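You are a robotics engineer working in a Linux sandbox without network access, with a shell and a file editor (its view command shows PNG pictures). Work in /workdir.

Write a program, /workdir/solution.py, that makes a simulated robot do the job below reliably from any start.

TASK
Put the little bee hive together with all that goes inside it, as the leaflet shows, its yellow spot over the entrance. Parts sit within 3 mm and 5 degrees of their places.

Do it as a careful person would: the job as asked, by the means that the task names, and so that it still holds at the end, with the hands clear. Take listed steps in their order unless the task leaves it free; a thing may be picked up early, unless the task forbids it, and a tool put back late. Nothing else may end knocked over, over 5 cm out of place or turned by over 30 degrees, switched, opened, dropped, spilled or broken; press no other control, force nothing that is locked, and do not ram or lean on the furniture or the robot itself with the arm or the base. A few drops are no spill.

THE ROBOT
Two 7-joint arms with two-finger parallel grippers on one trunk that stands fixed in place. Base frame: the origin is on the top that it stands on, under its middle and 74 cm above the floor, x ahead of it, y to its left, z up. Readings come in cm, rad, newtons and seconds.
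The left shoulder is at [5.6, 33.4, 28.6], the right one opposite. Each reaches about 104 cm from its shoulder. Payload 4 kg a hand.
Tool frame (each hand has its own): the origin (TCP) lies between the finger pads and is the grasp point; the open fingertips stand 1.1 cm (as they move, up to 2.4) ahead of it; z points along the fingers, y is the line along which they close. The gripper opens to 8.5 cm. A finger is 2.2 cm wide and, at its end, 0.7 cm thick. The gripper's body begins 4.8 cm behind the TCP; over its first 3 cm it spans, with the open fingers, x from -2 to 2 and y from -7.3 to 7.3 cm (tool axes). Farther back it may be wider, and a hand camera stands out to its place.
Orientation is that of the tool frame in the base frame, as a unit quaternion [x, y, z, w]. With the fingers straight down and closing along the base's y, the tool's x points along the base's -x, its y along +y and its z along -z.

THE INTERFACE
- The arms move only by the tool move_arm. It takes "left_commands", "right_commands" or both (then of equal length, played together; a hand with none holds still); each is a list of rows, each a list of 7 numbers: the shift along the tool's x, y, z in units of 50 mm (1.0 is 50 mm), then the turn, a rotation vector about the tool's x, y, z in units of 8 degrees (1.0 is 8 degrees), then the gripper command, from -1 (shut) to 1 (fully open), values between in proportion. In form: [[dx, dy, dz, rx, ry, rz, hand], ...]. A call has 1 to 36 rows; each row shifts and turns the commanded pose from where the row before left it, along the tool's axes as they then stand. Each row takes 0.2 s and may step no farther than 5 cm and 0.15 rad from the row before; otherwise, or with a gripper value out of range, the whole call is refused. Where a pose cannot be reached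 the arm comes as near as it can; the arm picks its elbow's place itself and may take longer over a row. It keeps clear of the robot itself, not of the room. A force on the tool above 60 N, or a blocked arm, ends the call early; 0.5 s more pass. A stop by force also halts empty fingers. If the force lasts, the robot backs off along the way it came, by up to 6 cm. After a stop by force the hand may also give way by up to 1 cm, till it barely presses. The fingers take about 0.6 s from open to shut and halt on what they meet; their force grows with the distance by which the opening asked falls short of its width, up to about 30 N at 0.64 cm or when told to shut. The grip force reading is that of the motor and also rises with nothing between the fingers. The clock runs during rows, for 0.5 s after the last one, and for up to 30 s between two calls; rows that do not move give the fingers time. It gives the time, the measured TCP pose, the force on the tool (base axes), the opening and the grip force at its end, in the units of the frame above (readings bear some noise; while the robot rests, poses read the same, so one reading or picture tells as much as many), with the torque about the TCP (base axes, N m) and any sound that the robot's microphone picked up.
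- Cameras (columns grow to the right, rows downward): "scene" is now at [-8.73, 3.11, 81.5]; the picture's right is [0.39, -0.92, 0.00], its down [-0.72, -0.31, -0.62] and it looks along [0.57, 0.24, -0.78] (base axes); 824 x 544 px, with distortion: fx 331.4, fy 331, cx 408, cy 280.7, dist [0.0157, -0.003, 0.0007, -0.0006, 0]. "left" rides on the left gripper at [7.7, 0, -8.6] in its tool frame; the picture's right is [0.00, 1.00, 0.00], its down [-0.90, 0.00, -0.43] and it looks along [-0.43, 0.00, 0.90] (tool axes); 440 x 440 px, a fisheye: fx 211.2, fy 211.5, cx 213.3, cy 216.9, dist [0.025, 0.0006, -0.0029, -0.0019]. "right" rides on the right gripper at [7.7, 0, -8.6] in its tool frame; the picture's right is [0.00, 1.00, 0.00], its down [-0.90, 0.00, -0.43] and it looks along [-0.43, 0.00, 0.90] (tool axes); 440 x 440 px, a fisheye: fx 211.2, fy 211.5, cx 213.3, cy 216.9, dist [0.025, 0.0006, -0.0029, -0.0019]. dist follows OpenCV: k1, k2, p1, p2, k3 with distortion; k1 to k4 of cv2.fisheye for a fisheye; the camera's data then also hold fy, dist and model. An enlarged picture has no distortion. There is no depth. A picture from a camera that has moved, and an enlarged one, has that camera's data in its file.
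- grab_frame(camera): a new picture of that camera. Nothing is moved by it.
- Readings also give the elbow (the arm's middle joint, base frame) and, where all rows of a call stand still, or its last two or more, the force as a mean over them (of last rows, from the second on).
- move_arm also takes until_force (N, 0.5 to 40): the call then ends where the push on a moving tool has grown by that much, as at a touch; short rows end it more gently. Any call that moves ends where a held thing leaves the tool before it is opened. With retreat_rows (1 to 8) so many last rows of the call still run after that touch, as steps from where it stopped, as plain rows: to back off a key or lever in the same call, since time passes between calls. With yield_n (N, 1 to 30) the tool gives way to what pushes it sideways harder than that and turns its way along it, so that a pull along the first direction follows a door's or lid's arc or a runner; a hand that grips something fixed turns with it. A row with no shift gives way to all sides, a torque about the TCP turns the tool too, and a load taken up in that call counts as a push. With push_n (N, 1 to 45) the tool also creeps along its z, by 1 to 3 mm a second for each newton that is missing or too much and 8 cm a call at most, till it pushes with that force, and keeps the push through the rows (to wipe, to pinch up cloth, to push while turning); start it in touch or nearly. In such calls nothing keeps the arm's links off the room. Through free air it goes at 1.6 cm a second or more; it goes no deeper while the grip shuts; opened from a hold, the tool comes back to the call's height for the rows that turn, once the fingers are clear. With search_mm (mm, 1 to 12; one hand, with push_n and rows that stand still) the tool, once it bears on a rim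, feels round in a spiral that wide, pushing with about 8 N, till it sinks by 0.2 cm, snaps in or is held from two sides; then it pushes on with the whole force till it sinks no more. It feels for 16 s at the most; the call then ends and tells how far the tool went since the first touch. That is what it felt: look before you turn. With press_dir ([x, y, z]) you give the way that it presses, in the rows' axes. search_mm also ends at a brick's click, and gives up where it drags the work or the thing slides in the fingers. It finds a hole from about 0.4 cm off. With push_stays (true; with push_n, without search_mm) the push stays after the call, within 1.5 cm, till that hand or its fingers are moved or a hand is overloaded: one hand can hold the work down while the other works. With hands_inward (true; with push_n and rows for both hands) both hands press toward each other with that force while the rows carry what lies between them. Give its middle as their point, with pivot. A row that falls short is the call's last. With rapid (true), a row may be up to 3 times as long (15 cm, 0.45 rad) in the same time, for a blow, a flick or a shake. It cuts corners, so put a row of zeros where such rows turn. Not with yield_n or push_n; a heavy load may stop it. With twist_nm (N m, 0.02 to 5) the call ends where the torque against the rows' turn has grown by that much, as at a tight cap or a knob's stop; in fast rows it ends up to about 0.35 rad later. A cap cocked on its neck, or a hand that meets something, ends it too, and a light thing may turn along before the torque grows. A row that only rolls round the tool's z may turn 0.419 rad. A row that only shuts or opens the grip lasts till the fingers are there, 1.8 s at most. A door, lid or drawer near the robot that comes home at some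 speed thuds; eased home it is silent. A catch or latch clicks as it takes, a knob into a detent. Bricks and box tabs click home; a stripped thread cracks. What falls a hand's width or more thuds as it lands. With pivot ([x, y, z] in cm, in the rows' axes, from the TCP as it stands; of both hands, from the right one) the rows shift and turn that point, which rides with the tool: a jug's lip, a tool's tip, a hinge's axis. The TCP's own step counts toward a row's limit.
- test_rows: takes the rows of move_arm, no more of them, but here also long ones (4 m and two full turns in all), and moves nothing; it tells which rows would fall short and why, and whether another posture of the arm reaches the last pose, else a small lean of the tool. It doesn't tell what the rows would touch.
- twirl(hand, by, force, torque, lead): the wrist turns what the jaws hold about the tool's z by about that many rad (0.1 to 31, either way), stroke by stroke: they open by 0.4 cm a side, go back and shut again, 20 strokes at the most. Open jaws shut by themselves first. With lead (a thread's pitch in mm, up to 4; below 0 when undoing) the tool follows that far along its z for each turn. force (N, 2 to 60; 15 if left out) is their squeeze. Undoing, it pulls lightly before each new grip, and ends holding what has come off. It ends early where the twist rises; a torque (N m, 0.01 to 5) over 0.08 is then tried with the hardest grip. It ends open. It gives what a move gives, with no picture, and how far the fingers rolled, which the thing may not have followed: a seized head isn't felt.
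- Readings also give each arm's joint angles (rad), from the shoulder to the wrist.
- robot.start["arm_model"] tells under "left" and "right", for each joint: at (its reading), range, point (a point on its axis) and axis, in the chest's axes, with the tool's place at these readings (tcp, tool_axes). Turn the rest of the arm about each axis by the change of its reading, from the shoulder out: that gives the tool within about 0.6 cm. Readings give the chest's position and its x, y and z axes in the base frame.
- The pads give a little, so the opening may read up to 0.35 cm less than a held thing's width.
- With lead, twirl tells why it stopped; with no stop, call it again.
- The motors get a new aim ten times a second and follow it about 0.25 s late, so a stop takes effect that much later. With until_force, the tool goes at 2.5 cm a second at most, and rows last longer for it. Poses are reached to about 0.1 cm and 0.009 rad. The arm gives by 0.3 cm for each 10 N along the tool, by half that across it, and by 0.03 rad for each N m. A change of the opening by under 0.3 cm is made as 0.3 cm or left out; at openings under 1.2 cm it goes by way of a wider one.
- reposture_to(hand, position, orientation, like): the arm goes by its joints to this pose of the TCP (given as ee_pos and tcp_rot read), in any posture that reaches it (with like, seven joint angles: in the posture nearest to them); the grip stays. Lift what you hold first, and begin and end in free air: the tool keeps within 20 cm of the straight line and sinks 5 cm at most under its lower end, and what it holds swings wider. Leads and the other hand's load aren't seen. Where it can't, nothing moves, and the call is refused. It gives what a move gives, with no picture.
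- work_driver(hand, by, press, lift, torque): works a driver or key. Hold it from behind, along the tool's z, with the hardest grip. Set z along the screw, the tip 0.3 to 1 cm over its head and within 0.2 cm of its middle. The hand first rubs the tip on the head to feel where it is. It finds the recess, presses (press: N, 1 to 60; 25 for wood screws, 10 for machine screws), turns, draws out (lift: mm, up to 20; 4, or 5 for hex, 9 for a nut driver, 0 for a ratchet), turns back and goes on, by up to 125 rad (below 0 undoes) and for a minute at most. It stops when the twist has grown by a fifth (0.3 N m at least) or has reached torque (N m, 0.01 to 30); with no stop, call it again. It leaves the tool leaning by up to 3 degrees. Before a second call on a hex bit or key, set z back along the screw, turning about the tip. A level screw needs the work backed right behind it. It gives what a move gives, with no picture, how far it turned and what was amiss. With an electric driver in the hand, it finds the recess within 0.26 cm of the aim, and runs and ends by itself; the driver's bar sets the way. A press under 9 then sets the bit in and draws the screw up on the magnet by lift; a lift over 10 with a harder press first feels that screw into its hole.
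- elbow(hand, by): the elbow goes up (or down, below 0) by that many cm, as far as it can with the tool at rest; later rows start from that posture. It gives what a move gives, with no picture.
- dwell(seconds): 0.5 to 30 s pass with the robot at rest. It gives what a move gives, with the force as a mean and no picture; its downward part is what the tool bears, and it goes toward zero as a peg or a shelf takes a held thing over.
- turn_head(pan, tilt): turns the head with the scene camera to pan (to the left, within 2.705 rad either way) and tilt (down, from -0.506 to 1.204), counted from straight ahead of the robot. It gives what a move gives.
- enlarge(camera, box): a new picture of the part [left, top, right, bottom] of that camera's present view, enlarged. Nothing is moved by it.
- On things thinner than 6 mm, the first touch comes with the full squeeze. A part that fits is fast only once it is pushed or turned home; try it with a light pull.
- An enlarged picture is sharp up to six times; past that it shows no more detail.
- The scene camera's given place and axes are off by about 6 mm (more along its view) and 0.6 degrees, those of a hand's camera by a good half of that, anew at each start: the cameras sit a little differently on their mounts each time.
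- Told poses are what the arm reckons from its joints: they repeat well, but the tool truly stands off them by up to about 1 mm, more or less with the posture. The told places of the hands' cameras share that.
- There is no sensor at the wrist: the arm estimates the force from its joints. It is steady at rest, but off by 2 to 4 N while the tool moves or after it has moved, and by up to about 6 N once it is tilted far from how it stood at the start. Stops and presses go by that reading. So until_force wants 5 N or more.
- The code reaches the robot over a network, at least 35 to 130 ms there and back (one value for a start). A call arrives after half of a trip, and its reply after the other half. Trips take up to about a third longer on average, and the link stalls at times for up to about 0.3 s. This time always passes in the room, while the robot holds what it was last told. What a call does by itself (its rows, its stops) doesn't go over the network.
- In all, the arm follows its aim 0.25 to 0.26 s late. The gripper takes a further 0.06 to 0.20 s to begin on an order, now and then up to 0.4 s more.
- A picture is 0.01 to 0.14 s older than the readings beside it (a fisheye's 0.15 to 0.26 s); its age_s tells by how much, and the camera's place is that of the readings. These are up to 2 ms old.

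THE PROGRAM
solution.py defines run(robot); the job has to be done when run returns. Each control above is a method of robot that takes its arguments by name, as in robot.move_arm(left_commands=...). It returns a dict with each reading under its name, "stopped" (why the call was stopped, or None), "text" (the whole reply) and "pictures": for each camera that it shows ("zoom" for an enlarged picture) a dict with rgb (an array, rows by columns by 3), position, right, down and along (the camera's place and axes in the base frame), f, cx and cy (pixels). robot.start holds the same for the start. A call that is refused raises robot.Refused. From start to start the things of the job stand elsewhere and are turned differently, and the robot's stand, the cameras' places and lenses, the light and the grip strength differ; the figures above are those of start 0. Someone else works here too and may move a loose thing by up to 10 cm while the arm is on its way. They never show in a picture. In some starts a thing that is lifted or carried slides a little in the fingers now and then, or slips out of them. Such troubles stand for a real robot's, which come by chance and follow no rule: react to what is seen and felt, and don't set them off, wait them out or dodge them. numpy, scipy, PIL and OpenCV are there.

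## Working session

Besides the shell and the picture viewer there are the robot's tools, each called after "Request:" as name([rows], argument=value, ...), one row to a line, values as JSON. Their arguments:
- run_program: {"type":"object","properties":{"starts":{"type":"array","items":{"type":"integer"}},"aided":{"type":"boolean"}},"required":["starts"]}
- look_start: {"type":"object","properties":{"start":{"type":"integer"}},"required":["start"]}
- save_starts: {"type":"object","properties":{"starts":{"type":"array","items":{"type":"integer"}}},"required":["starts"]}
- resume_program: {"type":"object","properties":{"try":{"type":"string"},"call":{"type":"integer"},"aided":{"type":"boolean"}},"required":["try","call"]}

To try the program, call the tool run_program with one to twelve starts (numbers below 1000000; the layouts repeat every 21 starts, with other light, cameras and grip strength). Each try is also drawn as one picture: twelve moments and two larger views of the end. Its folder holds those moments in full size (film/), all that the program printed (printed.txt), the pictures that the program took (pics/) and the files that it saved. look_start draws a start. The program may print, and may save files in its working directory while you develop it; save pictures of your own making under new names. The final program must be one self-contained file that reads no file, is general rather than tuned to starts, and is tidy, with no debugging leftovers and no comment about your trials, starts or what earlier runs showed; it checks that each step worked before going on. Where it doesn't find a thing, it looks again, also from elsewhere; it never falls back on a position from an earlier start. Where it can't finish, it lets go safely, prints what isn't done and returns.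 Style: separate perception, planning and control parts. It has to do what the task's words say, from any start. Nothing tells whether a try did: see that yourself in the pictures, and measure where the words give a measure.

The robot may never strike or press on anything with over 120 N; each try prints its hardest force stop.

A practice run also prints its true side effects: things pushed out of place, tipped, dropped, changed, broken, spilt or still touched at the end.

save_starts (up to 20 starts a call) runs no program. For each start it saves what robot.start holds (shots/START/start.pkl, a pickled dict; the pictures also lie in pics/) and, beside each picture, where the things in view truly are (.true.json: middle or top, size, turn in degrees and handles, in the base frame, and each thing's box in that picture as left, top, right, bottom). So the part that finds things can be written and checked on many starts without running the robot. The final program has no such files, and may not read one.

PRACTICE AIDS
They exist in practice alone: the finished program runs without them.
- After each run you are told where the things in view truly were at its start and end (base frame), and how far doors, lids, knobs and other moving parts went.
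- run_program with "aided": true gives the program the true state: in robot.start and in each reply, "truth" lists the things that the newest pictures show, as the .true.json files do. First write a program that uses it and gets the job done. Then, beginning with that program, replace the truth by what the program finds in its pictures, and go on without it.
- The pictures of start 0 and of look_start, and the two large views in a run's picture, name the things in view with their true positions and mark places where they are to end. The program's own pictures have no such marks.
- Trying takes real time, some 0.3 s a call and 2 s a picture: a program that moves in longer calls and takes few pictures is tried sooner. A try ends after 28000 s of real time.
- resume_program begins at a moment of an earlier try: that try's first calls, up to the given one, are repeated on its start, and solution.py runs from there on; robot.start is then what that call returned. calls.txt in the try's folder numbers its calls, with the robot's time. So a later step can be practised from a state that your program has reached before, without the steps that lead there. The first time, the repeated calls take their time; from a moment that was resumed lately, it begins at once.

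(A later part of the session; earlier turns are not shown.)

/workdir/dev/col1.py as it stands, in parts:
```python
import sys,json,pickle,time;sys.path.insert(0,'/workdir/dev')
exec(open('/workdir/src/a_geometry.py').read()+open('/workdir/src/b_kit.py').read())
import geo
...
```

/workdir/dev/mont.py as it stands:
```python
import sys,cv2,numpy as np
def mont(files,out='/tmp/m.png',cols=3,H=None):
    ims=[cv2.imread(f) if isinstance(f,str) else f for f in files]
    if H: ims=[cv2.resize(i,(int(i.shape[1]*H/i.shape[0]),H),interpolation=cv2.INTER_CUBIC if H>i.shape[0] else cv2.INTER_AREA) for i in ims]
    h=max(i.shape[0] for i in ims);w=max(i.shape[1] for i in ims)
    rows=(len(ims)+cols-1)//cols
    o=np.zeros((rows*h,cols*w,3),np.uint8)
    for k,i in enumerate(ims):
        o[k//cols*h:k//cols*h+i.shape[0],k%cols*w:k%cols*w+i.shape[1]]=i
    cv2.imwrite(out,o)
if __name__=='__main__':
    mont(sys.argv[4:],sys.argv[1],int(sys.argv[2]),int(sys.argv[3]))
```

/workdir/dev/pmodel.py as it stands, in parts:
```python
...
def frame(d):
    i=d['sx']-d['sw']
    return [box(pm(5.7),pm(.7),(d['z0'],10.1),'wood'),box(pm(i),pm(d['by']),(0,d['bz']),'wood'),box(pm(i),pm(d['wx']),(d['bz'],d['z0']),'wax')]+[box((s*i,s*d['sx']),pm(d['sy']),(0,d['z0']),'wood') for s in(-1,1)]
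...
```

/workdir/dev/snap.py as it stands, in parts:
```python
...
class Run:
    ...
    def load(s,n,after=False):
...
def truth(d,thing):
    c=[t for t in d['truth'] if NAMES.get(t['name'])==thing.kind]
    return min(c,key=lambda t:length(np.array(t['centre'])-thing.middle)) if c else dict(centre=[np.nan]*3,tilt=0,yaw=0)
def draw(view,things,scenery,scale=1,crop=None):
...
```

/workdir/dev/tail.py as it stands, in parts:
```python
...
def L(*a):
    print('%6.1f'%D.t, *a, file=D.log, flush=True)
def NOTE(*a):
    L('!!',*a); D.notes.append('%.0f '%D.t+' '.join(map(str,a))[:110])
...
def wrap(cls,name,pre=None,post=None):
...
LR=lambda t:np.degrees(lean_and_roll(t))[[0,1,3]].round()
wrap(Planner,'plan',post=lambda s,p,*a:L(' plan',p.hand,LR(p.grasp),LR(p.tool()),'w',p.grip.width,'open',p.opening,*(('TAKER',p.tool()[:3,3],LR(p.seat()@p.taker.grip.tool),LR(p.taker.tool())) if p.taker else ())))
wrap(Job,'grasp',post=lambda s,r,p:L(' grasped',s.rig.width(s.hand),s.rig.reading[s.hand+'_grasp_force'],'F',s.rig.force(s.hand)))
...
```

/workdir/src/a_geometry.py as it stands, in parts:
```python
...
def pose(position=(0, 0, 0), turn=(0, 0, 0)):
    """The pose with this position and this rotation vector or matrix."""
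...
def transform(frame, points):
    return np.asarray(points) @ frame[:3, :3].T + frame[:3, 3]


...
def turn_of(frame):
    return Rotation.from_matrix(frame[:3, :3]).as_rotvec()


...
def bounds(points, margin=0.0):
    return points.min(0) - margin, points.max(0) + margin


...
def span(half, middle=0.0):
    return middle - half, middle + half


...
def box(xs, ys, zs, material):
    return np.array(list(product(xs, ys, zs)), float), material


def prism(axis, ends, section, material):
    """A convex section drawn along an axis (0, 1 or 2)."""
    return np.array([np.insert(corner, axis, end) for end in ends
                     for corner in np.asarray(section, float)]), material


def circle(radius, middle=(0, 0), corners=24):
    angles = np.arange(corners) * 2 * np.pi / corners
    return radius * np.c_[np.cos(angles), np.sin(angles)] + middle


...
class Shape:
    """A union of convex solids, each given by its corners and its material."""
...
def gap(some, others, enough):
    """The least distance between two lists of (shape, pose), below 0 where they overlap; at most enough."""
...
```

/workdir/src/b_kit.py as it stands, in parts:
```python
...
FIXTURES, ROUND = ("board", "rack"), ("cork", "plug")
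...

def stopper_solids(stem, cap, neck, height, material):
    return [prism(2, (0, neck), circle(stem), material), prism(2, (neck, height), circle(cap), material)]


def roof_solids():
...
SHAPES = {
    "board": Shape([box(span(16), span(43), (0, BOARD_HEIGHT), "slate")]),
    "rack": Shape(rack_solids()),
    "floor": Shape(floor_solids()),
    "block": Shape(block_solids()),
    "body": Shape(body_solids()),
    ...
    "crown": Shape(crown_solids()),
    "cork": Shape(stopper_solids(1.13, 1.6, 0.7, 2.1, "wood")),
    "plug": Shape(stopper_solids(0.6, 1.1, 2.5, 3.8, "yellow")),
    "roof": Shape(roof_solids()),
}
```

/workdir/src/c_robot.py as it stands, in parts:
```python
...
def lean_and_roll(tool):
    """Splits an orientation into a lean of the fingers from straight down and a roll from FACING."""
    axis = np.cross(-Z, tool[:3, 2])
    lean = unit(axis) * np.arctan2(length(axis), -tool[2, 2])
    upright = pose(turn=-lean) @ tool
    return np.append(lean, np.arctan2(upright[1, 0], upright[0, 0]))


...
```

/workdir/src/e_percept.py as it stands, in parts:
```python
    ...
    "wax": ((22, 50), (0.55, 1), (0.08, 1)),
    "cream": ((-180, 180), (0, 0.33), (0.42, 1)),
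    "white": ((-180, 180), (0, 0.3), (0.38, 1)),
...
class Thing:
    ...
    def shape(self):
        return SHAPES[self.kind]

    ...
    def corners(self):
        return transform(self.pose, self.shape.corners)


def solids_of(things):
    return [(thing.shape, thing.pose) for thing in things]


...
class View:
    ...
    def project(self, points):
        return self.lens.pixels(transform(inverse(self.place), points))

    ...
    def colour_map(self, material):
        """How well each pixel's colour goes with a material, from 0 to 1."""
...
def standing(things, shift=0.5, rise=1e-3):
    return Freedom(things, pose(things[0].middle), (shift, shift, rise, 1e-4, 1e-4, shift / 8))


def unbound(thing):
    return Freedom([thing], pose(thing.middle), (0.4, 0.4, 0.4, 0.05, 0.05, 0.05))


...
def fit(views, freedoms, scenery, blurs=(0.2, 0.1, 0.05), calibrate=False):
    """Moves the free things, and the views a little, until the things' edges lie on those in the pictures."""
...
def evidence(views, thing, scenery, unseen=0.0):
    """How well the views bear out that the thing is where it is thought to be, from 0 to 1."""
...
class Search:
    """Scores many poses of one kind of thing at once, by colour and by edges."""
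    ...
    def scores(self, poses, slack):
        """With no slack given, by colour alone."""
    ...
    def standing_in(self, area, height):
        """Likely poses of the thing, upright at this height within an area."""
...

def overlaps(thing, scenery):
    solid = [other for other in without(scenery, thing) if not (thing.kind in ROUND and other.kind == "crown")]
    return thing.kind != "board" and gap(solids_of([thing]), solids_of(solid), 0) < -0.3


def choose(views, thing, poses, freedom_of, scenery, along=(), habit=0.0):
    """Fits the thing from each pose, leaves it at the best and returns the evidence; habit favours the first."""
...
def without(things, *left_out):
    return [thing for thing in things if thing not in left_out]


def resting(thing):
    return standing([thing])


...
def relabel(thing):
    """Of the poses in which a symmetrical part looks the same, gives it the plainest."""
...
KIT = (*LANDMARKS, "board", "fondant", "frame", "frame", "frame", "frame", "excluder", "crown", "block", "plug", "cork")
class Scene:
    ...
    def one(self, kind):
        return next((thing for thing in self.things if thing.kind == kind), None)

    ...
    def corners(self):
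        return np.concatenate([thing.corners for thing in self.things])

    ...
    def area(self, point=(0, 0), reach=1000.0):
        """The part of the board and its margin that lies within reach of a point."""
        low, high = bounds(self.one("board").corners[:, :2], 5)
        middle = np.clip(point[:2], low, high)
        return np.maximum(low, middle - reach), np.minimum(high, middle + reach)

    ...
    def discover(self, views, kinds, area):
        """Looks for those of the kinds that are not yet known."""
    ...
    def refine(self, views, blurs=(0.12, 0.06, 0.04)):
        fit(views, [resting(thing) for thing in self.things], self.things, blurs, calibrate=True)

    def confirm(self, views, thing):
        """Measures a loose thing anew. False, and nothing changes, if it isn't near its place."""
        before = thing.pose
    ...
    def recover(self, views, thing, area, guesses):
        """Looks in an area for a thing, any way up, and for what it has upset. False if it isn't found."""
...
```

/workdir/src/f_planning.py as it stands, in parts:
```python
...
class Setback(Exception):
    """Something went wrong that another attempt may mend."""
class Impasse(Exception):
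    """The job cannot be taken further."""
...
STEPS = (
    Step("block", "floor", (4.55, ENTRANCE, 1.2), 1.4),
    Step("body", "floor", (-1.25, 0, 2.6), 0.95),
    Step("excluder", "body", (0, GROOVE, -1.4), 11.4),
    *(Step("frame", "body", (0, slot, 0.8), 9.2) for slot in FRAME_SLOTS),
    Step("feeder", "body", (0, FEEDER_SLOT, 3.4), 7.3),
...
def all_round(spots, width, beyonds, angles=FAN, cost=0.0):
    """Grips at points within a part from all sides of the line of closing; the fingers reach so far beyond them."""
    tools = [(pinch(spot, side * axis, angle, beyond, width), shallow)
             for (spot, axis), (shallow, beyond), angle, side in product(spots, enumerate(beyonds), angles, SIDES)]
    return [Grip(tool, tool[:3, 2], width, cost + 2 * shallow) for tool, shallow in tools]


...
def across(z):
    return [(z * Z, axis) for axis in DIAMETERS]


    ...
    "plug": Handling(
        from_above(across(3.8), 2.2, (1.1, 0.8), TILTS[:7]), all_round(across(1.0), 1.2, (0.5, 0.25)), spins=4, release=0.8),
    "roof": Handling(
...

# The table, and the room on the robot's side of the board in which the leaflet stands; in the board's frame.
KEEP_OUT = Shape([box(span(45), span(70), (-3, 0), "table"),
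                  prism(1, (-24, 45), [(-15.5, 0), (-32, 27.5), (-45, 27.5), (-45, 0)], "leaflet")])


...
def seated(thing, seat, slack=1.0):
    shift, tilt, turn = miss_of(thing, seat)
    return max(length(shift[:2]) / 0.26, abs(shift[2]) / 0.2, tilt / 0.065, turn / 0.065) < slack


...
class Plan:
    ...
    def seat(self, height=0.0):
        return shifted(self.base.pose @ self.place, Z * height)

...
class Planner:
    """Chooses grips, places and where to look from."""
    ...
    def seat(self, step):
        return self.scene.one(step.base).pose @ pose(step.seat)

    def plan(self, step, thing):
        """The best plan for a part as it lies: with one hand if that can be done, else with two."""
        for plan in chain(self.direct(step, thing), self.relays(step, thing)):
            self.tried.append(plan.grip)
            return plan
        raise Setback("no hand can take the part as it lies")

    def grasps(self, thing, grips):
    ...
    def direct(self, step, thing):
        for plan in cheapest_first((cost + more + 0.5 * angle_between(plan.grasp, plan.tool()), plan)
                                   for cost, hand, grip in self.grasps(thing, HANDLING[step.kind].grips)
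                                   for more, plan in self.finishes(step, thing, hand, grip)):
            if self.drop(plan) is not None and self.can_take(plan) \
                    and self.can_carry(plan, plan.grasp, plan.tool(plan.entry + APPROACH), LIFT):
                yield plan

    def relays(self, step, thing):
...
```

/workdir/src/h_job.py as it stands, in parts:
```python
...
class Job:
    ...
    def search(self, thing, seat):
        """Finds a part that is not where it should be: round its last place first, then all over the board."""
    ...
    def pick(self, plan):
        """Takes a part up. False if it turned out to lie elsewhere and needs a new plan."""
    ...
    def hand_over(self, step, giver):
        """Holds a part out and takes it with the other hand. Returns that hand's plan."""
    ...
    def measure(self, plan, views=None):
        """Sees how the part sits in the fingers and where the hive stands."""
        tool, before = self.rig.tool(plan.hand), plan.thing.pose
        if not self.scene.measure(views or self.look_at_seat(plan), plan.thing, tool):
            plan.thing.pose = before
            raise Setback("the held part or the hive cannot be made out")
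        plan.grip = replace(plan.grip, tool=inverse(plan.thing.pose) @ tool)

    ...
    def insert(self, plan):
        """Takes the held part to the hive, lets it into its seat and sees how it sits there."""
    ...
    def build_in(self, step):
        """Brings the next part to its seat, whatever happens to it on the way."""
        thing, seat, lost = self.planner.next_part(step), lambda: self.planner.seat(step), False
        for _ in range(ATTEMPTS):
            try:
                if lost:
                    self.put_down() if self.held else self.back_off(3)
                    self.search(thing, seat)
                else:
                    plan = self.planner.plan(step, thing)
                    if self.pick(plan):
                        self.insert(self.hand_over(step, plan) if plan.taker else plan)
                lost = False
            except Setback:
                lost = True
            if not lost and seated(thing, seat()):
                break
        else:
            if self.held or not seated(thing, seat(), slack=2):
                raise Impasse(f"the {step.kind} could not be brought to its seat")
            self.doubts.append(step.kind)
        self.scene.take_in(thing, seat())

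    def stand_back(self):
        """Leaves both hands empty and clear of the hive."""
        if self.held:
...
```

View /tmp/m.png

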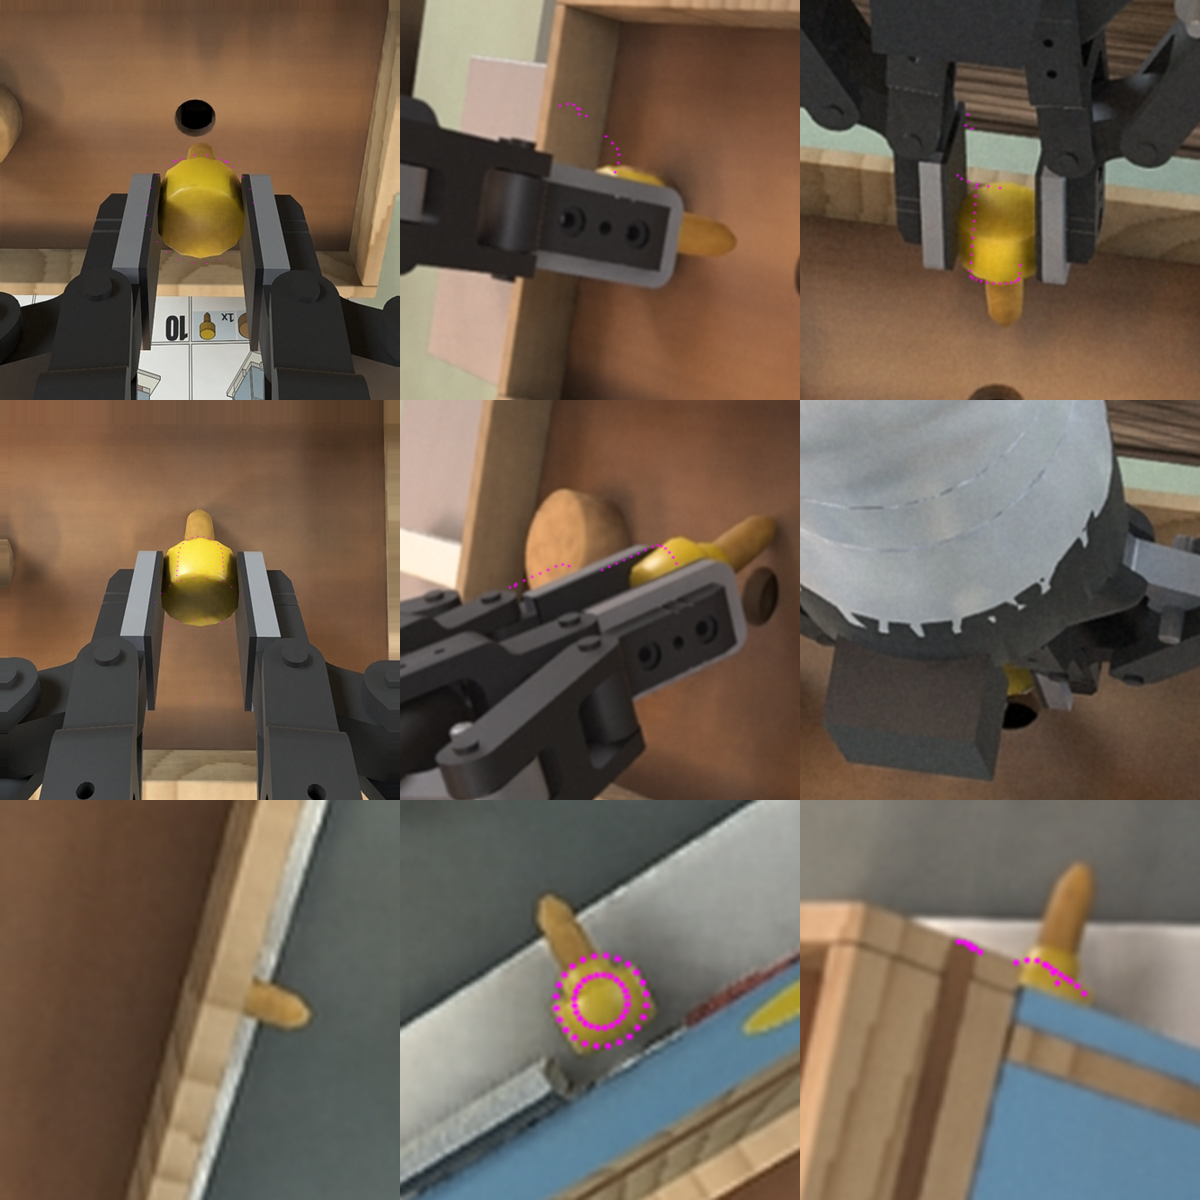

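```bash
cd /workdir && cat > /tmp/s.py <<'E'
exec(open('/workdir/dev/snap.py').read().split("if __name__")[0])
def ring(r,z): return np.c_[circle(r,corners=16),np.full(16,z)]
def plug(cap=1.1,zc=2.5,neck=0.64,zn=1.75,cell=0.45,zt=0.6,tip=0.22):
    return Shape([prism(2,(zc,3.8),circle(cap),'yellow'),prism(2,(zn,zc),circle(neck),'yellow'),(np.concatenate([ring(cell,zn),ring(cell,zt),ring(tip,0.06)]),'wax')])
SHAPES['plug']=plug()
ims=[]
R=Run('013_start2')
for n,turn in ((89,(0,0,0)),(90,(0,-.75,0)),(96,(0,-1.57,0)),(98,(0,-1.57,0))):
    sc,V,t,d=R.load(n,True)
    tr=truth(d,t);t.pose=pose(tr['centre'],turn)@pose(-t.shape.middle)
    fit(V,[unbound(t),standing(sc.hive)],sc.things,(0.2,0.1,0.05,0.03))
    print(n,tr,t.middle,np.degrees(turn_of(t.pose)),evidence(V,t,sc.things))
    for v in V[:3]:
        ims.append(draw(v,[t],sc.things,3,1.25))
        u=v.project(transform(t.pose,[(0,0,1),(0,0,3.8)]));
mont([ims[k] for k in (0,1,2,3,4,7,8,9,10)],'/tmp/m.png',3,420)
E
python3 /tmp/s.py
```

```text
89 {'name': 'queen cell plug', 'centre': [52.3, 15.1, 19.8], 'size': [2.2, 2.2, 3.8], 'yaw': 91.0, 'tilt': 1, 'foot_top_z': [17.9, 21.7]} [52.28 14.96 19.84] [ 0.47  0.01 -0.28] 0.8376305321496064
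90 {'name': 'queen cell plug', 'centre': [52.7, 15.3, 16.7], 'size': [2.2, 2.2, 3.8], 'yaw': 91.0, 'tilt': 43, 'foot_top_z': [14.5, 18.8]} [52.64 15.17 16.83] [  1.04 -41.62   0.2 ] 0.7316679079142648
96 {'name': 'queen cell plug', 'centre': [61.0, 17.9, 3.2], 'size': [2.2, 2.2, 3.8], 'yaw': 86.0, 'tilt': 90, 'foot_top_z': [1.8, 4.6]} [61.23 17.89  3.28] [ -2.06 -90.42  -1.91] 0.6699373762115275
98 {'name': 'queen cell plug', 'centre': [61.0, 17.9, 3.2], 'size': [2.2, 2.2, 3.8], 'yaw': 86.0, 'tilt': 90, 'foot_top_z': [1.8, 4.6]} [61.28 17.86  3.26] [ -2.19 -91.21  -2.19] 0.7392838710859635
```

View /tmp/m.png

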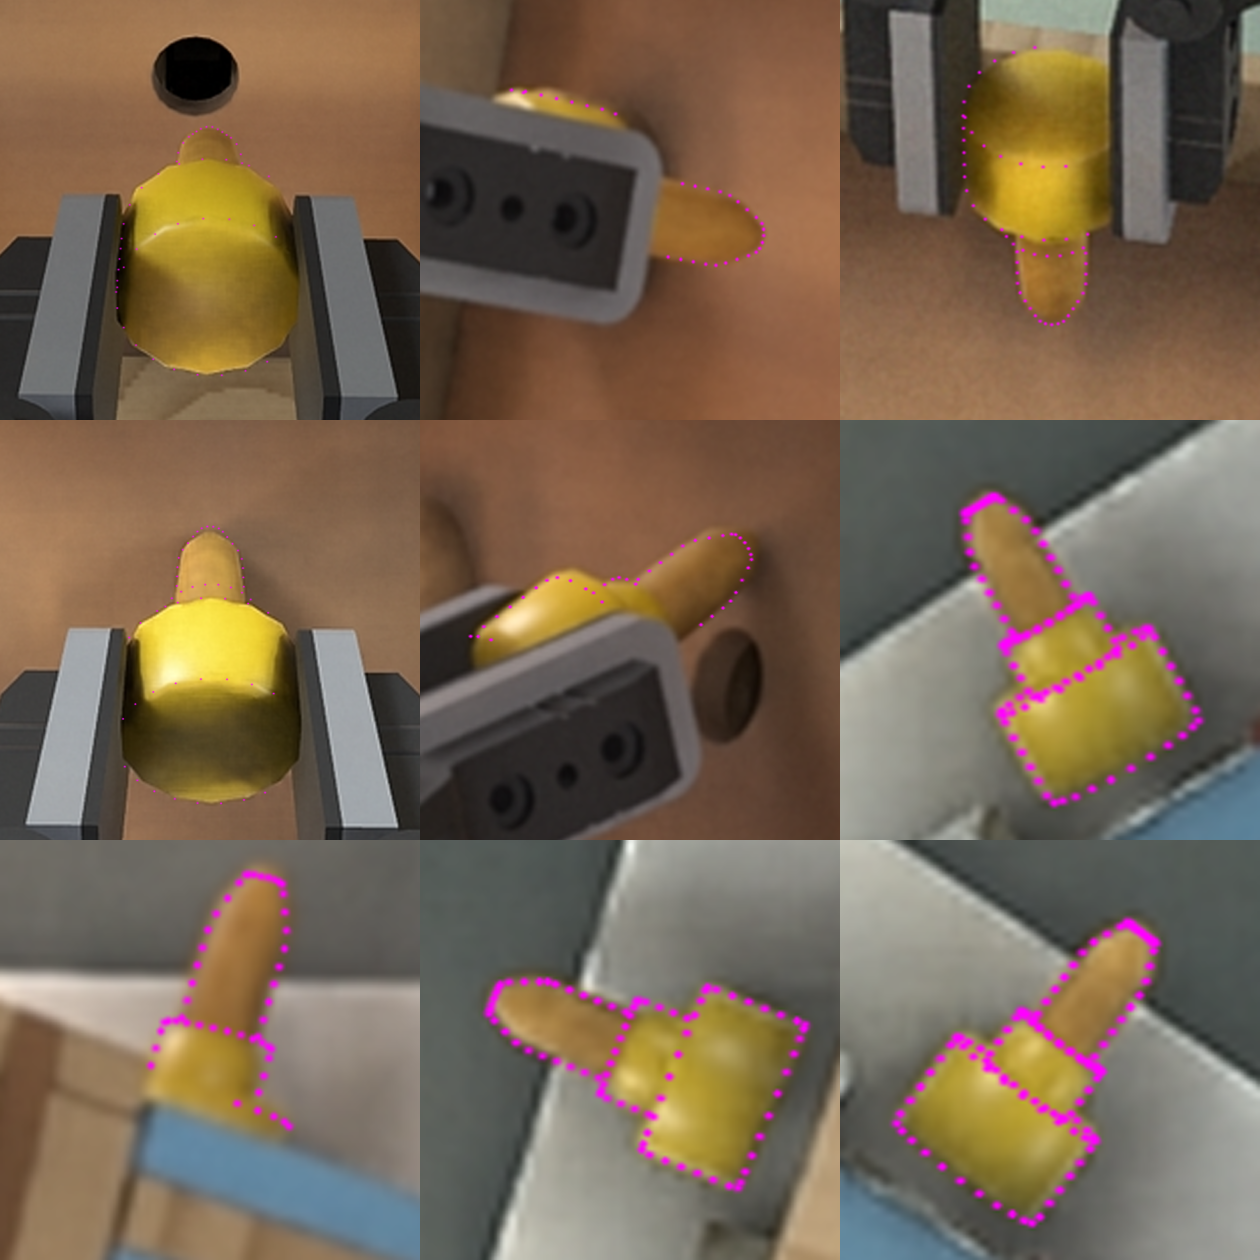

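```bash
cd /workdir && cat > /tmp/s.py <<'E'
exec(open('/workdir/dev/snap.py').read().split("if __name__")[0])
ims=[]
R=Run('013_start2')
for n in (80,81,83):
    sc,V,t,d=R.load(n,True)
    for v in V[:3]:
        ims.append(draw(v,[t,sc.one('crown')],sc.things,3,1.35))
mont(ims,'/tmp/m.png',3,400)
E
python3 /tmp/s.py; awk '/===== fondant/{f=1} f' runs/013_start3/log.txt | cut -c1-200 | grep -v "refresh\|confirm\|feel True\|  #" | head -70
```

```text
 398.3 ===== fondant
 398.3  plan left [ 0. -8.  0.] [ 0. -8.  0.] w 3.2 open 5.2
 398.3  > pick
 414.3  grasped 3.05 8.5 F [0.4 2.4 1.9]
 414.3  > carry
 420.9    held miss [-0.03 -0.11  9.7 ] tilt 2.0 turn 0.7 true [0.  0.  9.5]
 424.8    held miss [0.04 0.09 7.93] tilt 0.4 turn 0.4 true [0.1 0.1 7.8]
 427.9    settle [-0.05 -0.07 -0.07] 0.009
 427.9  align True
 434.1    held miss [-0.05  0.01  2.32] tilt 1.1 turn 0.1 true [0.  0.1 2.3]
 437.3    settle [ 0.04 -0.02  0.06] 0.008
 437.3  align True
 437.3  lower True
 437.3  > let_go
 440.2  inspect [0.23 0.03 0.05] tilt 1.3 turn 0.2 true [0.3 0.  0. ]
 440.2 ===== crown
 440.2  plan left [ -0.  -0. -90.] [  0.   0. -90.] w 0.6 open 2.6
 440.2  > pick
 456.8  grasped 0.6 39.9 F [-0.9 -0.4 -0.1]
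 456.8  > carry
 464.4    held miss [ 0.13 -0.16  3.48] tilt 0.3 turn 0.1 true [ 0.2  -0.1   3.45]
 468.5    held miss [ 0.04 -0.01  1.65] tilt 0.4 turn 0.2 true [0.1  0.   1.65]
 468.5    settle [ 0.04 -0.01 -0.06] 0.007
 468.5  align True
 473.7    held miss [ 0.   -0.02 -0.  ] tilt 0.3 turn 0.3 true [0.   0.   0.05]
 473.7  lower True
 473.7  > let_go
 479.1  inspect [ 0.01 -0.02 -0.03] tilt 0.1 turn 0.3 true [0.   0.   0.05]
 479.1 ===== cork
 479.1  plan left [-0. -0. 29.] [0. 0. 0.] w 3.2 open 5.2
 479.1  > pick
 490.9  plan left [-0. -0. -0.] [0. 0. 0.] w 3.2 open 4.6
 490.9  > pick
 502.4  grasped 3.2 40.8 F [0.2 0.4 0.3]
 502.4  > carry
 508.7    held miss [ 0.06 -0.04  3.21] tilt 1.1 turn 0.0 true [0.1 0.  3.1]
 512.6    held miss [ 0.04 -0.06  1.48] tilt 0.3 turn 0.0 true [0.1 0.  1.4]
 517.7    settle [ 0.04 -0.04 -0.01] 0.005
 517.7  align True
 521.1    stop: stopped in row 13 (left hand): the force on the tool changed by as much as was asked; the  [[-0.9, 1.1, 1.4]]
 522.8    stop: stopped in row 5 (left hand): the force on the tool changed by as much as was asked; the c [[-1.4, 0.9, 0.9]]
 522.8    feel False [-0.01 -0.06  0.73] F [-1.4  0.9  0.9]
 522.8    held miss [-0.04 -0.07  0.05] tilt 0.8 turn 0.0 true [ 0.  -0.1 -0. ]
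 522.8  lower True
 522.8  > let_go
 527.8  inspect [ 0.01 -0.09 -0.02] tilt 0.4 turn 0.0 true [ 0.  -0.1 -0. ]
 527.8 ===== plug
 527.8  plan left [ -0.  -0. -22.] [0. 0. 0.] w 2.2 open 4.2
 527.8  > pick
 534.4  plan left [ 0. -0.  0.] [0. 0. 0.] w 2.2 open 4.2
 534.4  > pick
 545.2  grasped 2.2 40.8 F [-1.1  0.3  1.6]
 545.2  > carry
 551.7    held miss [-0.28 -0.07  6.73] tilt 26.0 turn 0.0 true [ 0.2  -0.05  5.05]
 561.0    stop: stopped in row 31 (left hand): the force on the tool changed by as much as was asked; the  [[1.0, -0.3, -0.3]]
 562.2    stop: stopped in row 3 (left hand): the force on the tool changed by as much as was asked; the c [[1.0, 0.6, 0.2]]
 562.2    feel False [-0.08 -0.01  0.67] F [1.  0.6 0.2]
 562.2  align False
 564.5    stop: stopped in row 4 (left hand): the force on the tool changed by as much as was asked; the c [[-0.5, -1.4, 0.8]]
 565.6    stop: stopped in row 2 (left hand): the force on the tool changed by as much as was asked; the c [[0.0, -0.9, 0.1]]
 565.6    feel False [-0.03 -0.03  0.64] F [ 0.  -0.9  0.1]
 565.6  align False
 567.9    stop: stopped in row 4 (left hand): the force on the tool changed by as much as was asked; the c [[-0.4, -0.8, -1.1]]
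 569.1    stop: stopped in row 2 (left hand): the force on the tool changed by as much as was asked; the c [[0.6, 0.2, -0.5]]
 569.1    feel False [-0.03 -0.06  0.59] F [ 0.6  0.2 -0.5]
 569.1  align False
 571.3    stop: stopped in row 4 (left hand): the force on the tool changed by as much as was asked; the c [[1.2, 0.8, 0.3]]
 572.5    stop: stopped in row 2 (left hand): the force on the tool changed by as much as was asked; the c [[0.8, 0.6, -0.5]]
 572.5    feel False [ 0.06 -0.02  0.61] F [ 0.8  0.6 -0.5]
 572.5  align False
```

View /tmp/m.png

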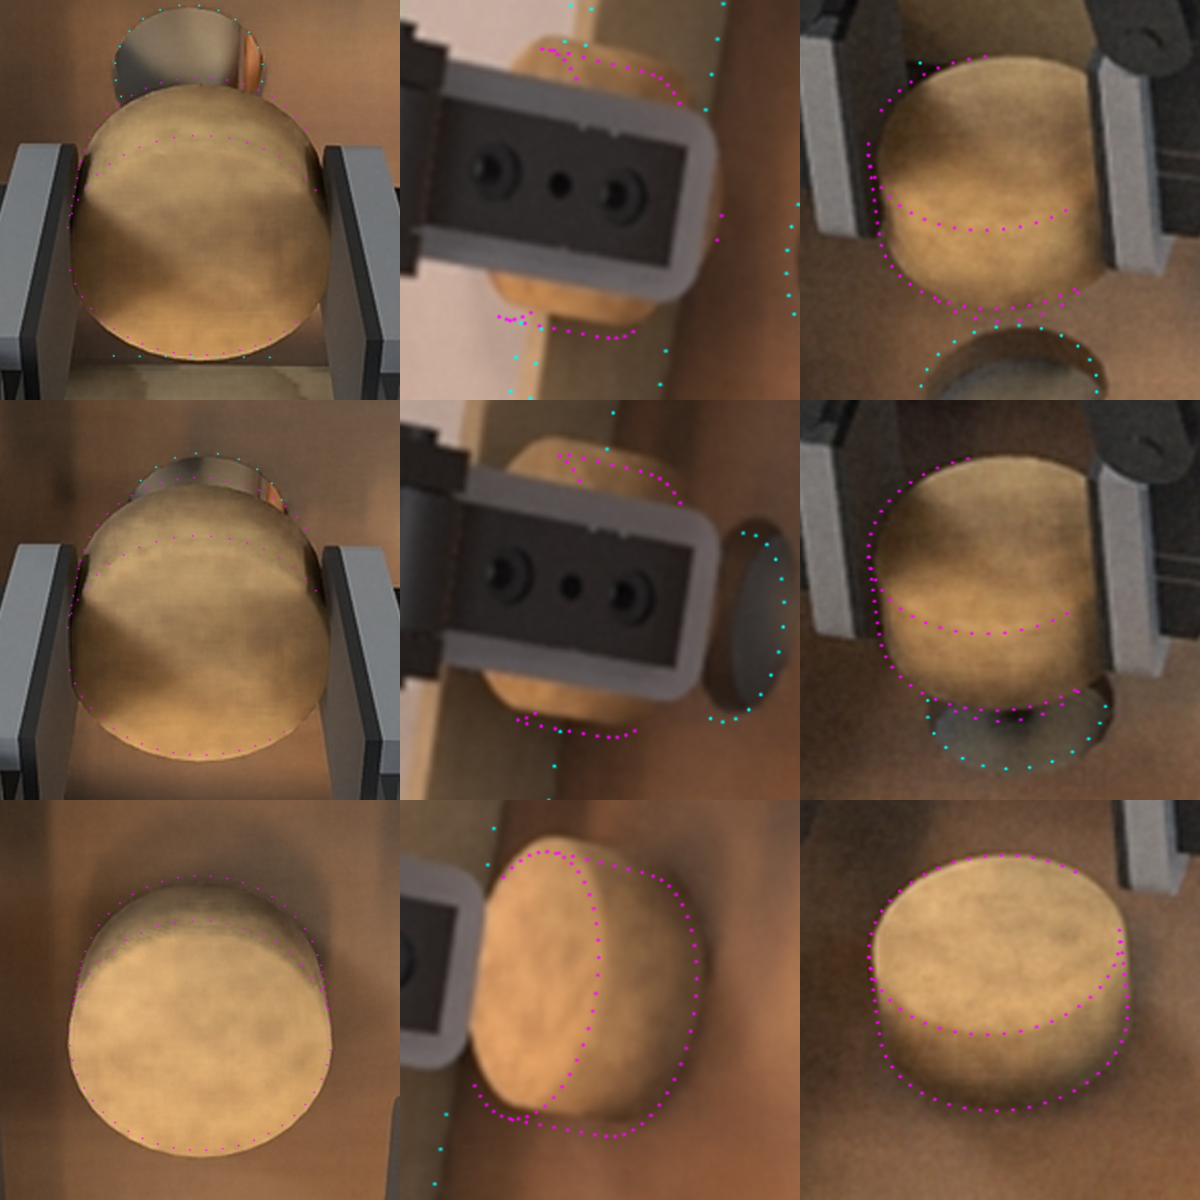

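```bash
cd /workdir && python3 - <<'E'
import re
def sub(f,a,b):
    s=open(f).read(); assert a in s,(f,a); open(f,'w').write(s.replace(a,b,1))
sub('src/b_kit.py','''def stopper_solids(stem, cap, neck, height, material):
    return [prism(2, (0, neck), circle(stem), material), prism(2, (neck, height), circle(cap), material)]
''','''def cork_solids():
    return [prism(2, (0, 0.7), circle(1.13), "wood"), prism(2, (0.7, 2.1), circle(1.6), "wood")]


def plug_solids():
    cell = [(*corner, z) for radius, z in ((0.2, 0), (0.45, 0.6), (0.45, 1.75)) for corner in circle(radius, corners=16)]
    return [(np.array(cell), "cell"), prism(2, (1.75, 2.5), circle(0.6), "yellow"), prism(2, (2.5, 3.8), circle(1.1), "yellow")]
''')
sub('src/b_kit.py','Shape(stopper_solids(1.13, 1.6, 0.7, 2.1, "wood"))','Shape(cork_solids())')
sub('src/b_kit.py','Shape(stopper_solids(0.6, 1.1, 2.5, 3.8, "yellow"))','Shape(plug_solids())')
keep='''# The table, and the room on the robot's side of the board in which the leaflet stands; in the board's frame.
KEEP_OUT = Shape([box(span(45), span(70), (-3, 0), "table"),
                  prism(1, (-24, 45), [(-15.5, 0), (-32, 27.5), (-45, 27.5), (-45, 0)], "leaflet")])
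'''
sub('src/f_planning.py','\n'+keep,'')
sub('src/b_kit.py','''    "roof": Shape(roof_solids()),
}
''','''    "roof": Shape(roof_solids()),
}

'''+keep)
sub('src/e_percept.py','''    "cream":''','''    "cell": ((18, 48), (0.42, 0.9), (0.15, 1)),
    "cream":''')
sub('src/e_percept.py','''def overlaps(thing, scenery):
    solid = [other for other in without(scenery, thing) if not (thing.kind in ROUND and other.kind == "crown")]
    return thing.kind != "board" and gap(solids_of([thing]), solids_of(solid), 0) < -0.3
''','''def overlaps(thing, scenery):
    """Whether a thing would reach into another or into the leaflet's room."""
    solids = solids_of(other for other in without(scenery, thing) if not (thing.kind in ROUND and other.kind == "crown"))
    solids += [(KEEP_OUT, other.pose) for other in scenery if other.kind == "board"]
    return thing.kind != "board" and gap(solids_of([thing]), solids, 0) < -0.3
''')
sub('src/e_percept.py','''        """The part of the board and its margin that lies within reach of a point."""
        low, high = bounds(self.one("board").corners[:, :2], 5)
''','''        """The part of the board, and of the table beside and behind it, that lies within reach of a point."""
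        low, high = bounds(self.one("board").corners[:, :2], 5)
        low[0] += 5
''')
sub('src/e_percept.py','''        fit(views, [resting(thing) for thing in self.things], self.things, blurs, calibrate=True)
''','''        fit(views, [resting(thing) for thing in self.things], self.things, blurs, calibrate=True)
        for thing in self.things:
            relabel(thing)
''')
sub('src/f_planning.py','all_round(across(1.0), 1.2, (0.5, 0.25))','all_round(across(1.0), 0.9, (0.45, 0.2))')
sub('src/f_planning.py','''        """The best plan for a part as it lies: with one hand if that can be done, else with two."""
        for plan in chain(self.direct(step, thing), self.relays(step, thing)):
            self.tried.append(plan.grip)
            return plan
        raise Setback("no hand can take the part as it lies")
''','''        """The best plan for a part as it lies: with one hand if that can be done, else with two, else None."""
        plan = next(chain(self.direct(step, thing), self.relays(step, thing)), None)
        self.tried += [plan.grip] if plan else []
        return plan
''')
sub('src/h_job.py','''                    self.search(thing, seat)
                else:
                    plan = self.planner.plan(step, thing)
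                    if self.pick(plan):
                        self.insert(self.hand_over(step, plan) if plan.taker else plan)
                lost = False
            except Setback:
                lost = True
            if not lost and seated(thing, seat()):
                break
        else:
            if self.held or not seated(thing, seat(), slack=2):
                raise Impasse(f"the {step.kind} could not be brought to its seat")
            self.doubts.append(step.kind)
''','''                    self.search(thing, seat)
                elif plan := self.planner.plan(step, thing):
                    if self.pick(plan):
                        self.insert(self.hand_over(step, plan) if plan.taker else plan)
                elif seated(thing, seat(), slack=2):
                    break
                else:
                    self.search(thing, seat)
                lost = False
            except Setback:
                lost = True
            if not lost and seated(thing, seat()):
                break
        if self.held or not seated(thing, seat(), slack=2):
            raise Impasse(f"the {step.kind} could not be brought to its seat")
        if not seated(thing, seat(), slack=1.15):
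            self.doubts.append(step.kind)
''')
sub('dev/tail.py',"wrap(Planner,'plan',post=lambda s,p,*a:L(","wrap(Planner,'plan',post=lambda s,p,*a:NOTE('no plan') if not p else L(")
E
python3 --version; python3 dev/lint.py; cat > /tmp/s.py <<'E'
exec(open('/workdir/dev/snap.py').read().split("if __name__")[0])
for name in ('013_start0','013_start1'):
    R=Run(name);sc,V,t,d=R.load(2);t0=time.time()
    sc.discover(V,KIT,None)
    for t in sc.things: print(name,t.kind,t.middle,'%.2f'%evidence(V,t,sc.things)) if t.kind in('fondant','plug','cork','block') else 0
    print(time.time()-t0,len(sc.things))
for name,ns in (('013_start2',(89,90)),('013_start3',range(86,96))):
    R=Run(name)
    for n in ns:
        sc,V,t,d=R.load(n)
        if d['name']!='measure' or t.kind!='plug' or not d['args']: continue
        r=sc.measure(V,t,*d['args']);print(n,r,t.middle,np.degrees(turn_of(t.pose)),'%.2f'%evidence(V,t,sc.things),truth(d,t))
R=Run('013_start2')
for n in (91,95,96,97):
    sc,V,t,d=R.load(n)
    r=sc.recover(V,t,*d['args']);print(n,r,t.middle,np.degrees(turn_of(t.pose)),'%.2f'%evidence(V,t,sc.things),truth(d,t))
    P=Planner(sc);p=P.plan(STEPS[11],t);print(p and (p.hand,np.degrees(lean_and_roll(p.grasp)),p.taker is not None))
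E
python3 /tmp/s.py
```

```text
Python 3.13.15
undefined []
unused []
unused attrs []
unknown attrs ['vertices', 'default_rng', 'equations', 'start', 'move_arm', 'reposture_to', 'turn_head', 'Refused', 'simplices', 'neighbors', 'points', 'enlarge', 'grab_frame']
long lines [342, 1441] lines 1979Traceback (most recent call last):
  File "/tmp/s.py", line 4, in <module>
    sc.discover(V,KIT,None)
    ~~~~~~~~~~~^^^^^^^^^^^^
  File "<string>", line 1041, in discover
  File "<string>", line 962, in find
  File "<string>", line 867, in standing_in
  File "<string>", line 76, in grid
TypeError: iteration over a 0-d array
```

```bash
cd /workdir && sed -i 's/sc.discover(V,KIT,None)/sc.discover(V,*d["args"])/' /tmp/s.py && python3 /tmp/s.py
```

```text
013_start0 fondant [72.92  0.47  4.3 ] 0.83
013_start0 block [74.44  8.45  1.6 ] 0.86
013_start0 plug [74.43 16.99  3.  ] 0.86
013_start0 cork [74.45 22.19  1.95] 0.85
57.957319498062134 16
013_start1 fondant [76.94 11.47  4.3 ] 0.47
013_start1 block [74.49  8.39  1.6 ] 0.80
013_start1 plug [74.52 16.81  3.  ] 0.79
013_start1 cork [74.56 22.07  1.95] 0.88
59.509849309921265 16
89 True [52.27 14.97 19.85] [-0.24  0.1   0.91] 0.81 {'name': 'queen cell plug', 'centre': [52.3, 15.1, 19.8], 'size': [2.2, 2.2, 3.8], 'yaw': 91.0, 'tilt': 1, 'foot_top_z': [17.9, 21.7]}
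90 True [52.63 15.17 17.14] [  0.36 -35.64   0.7 ] 0.59 {'name': 'queen cell plug', 'centre': [52.7, 15.3, 16.7], 'size': [2.2, 2.2, 3.8], 'yaw': 91.0, 'tilt': 43, 'foot_top_z': [14.5, 18.8]}
87 True [52.38 15.11 19.86] [ 0.45  0.01 -0.35] 0.81 {'name': 'queen cell plug', 'centre': [52.3, 15.2, 19.8], 'size': [2.2, 2.2, 3.8], 'yaw': 90.0, 'tilt': 2, 'foot_top_z': [17.9, 21.7]}
92 True [52.88 15.36 20.53] [ 0.77 -1.71 -0.09] 0.74 {'name': 'queen cell plug', 'centre': [52.9, 15.4, 20.4], 'size': [2.2, 2.2, 3.8], 'yaw': 88.0, 'tilt': 4, 'foot_top_z': [18.4, 22.4]}
93 True [51.82 15.31 18.1 ] [ 1.06 -2.2  -0.21] 0.77 {'name': 'queen cell plug', 'centre': [51.8, 15.4, 18.0], 'size': [2.2, 2.2, 3.8], 'yaw': 88.0, 'tilt': 5, 'foot_top_z': [16.0, 20.0]}
91 True [70.48 21.84  4.23] [ 107.01    0.2  -144.52] 0.77 {'name': 'queen cell plug', 'centre': [70.6, 22.0, 4.1], 'size': [2.2, 2.2, 3.8], 'yaw': 93.0, 'tilt': 75, 'foot_top_z': [2.3, 5.9]}
None
95 True [60.87 17.85  3.15] [-125.12    3.62  126.06] 0.81 {'name': 'queen cell plug', 'centre': [61.0, 17.9, 3.2], 'size': [2.2, 2.2, 3.8], 'yaw': 86.0, 'tilt': 90, 'foot_top_z': [1.8, 4.6]}
None
96 True [60.86 17.81  3.34] [-115.44    3.28  134.83] 0.78 {'name': 'queen cell plug', 'centre': [61.0, 17.9, 3.2], 'size': [2.2, 2.2, 3.8], 'yaw': 86.0, 'tilt': 90, 'foot_top_z': [1.8, 4.6]}
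None
97 True [61.   17.81  3.18] [-125.61    3.9   125.33] 0.82 {'name': 'queen cell plug', 'centre': [61.0, 17.9, 3.2], 'size': [2.2, 2.2, 3.8], 'yaw': 86.0, 'tilt': 90, 'foot_top_z': [1.8, 4.6]}
None
```

```bash
cd /workdir && cat > /tmp/s.py <<'E'
exec(open('/workdir/dev/snap.py').read().split("if __name__")[0])
R=Run('013_start1');sc,V,t,d=R.load(2,True)
t=sc.one('fondant');t.pose=pose((73,.5,.9));fit(V,[resting(t)],sc.things)
print(t.middle,evidence(V,t,sc.things),[round(evidence([v],t,sc.things),2) for v in V])
early=[x for x in sc.things if x.kind in('body','feeder','floor','roof','board','rack')]
print('early',evidence(V,t,early+[t]))
S=Search(V,'fondant',early)
P=np.array([t.pose,pose((76.94,11.47,.9)),pose((76.94,11.47,.9),Z*1.57)])
print(S.step,S.scores(P,None),S.scores(P,S.step),S.scores(P,.3))
for p in S.standing_in(sc.area(),.9): print(p[:3,3],np.degrees(turn_of(p)),S.scores(p[None],None),S.scores(p[None],.3))
ims=[]
for v in V[:6]:
    ims.append(draw(v,[t],sc.things,2,3))
for v in V[:3]:
    ims.append(cv2.cvtColor((v.colour_map('white')*255).astype(np.uint8),cv2.COLOR_GRAY2BGR)[:,:544] )
mont(ims,'/tmp/m.png',3,400)
E
python3 /tmp/s.py
```

```text
[72.93  0.4   4.3 ] 0.8960566618526695 [0.91, 0.69, 0.95, 0.0, 0.96, 0.0, 0.87]
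early 0.8518420937092465
1.4075444765490899 [0.82 0.65 0.83] [0.75 0.23 0.47] [0.78 0.08 0.3 ]
[ 61.52 -25.66   0.9 ] [  0.     0.   178.41] [0.88] [0.37]
[ 61.67 -25.81   0.9 ] [0.   0.   2.08] [0.86] [0.37]
[ 61.67 -25.81   0.9 ] [  -0.     -0.   -178.41] [0.88] [0.37]
[ 61.52 -25.34   0.9 ] [  0.     0.   175.23] [0.88] [0.38]
[77.15 11.57  0.9 ] [  0.     0.   -82.04] [0.82] [0.34]
[45.72 27.67  0.9 ] [ -0.  -0. -90.] [0.86] [0.34]
```

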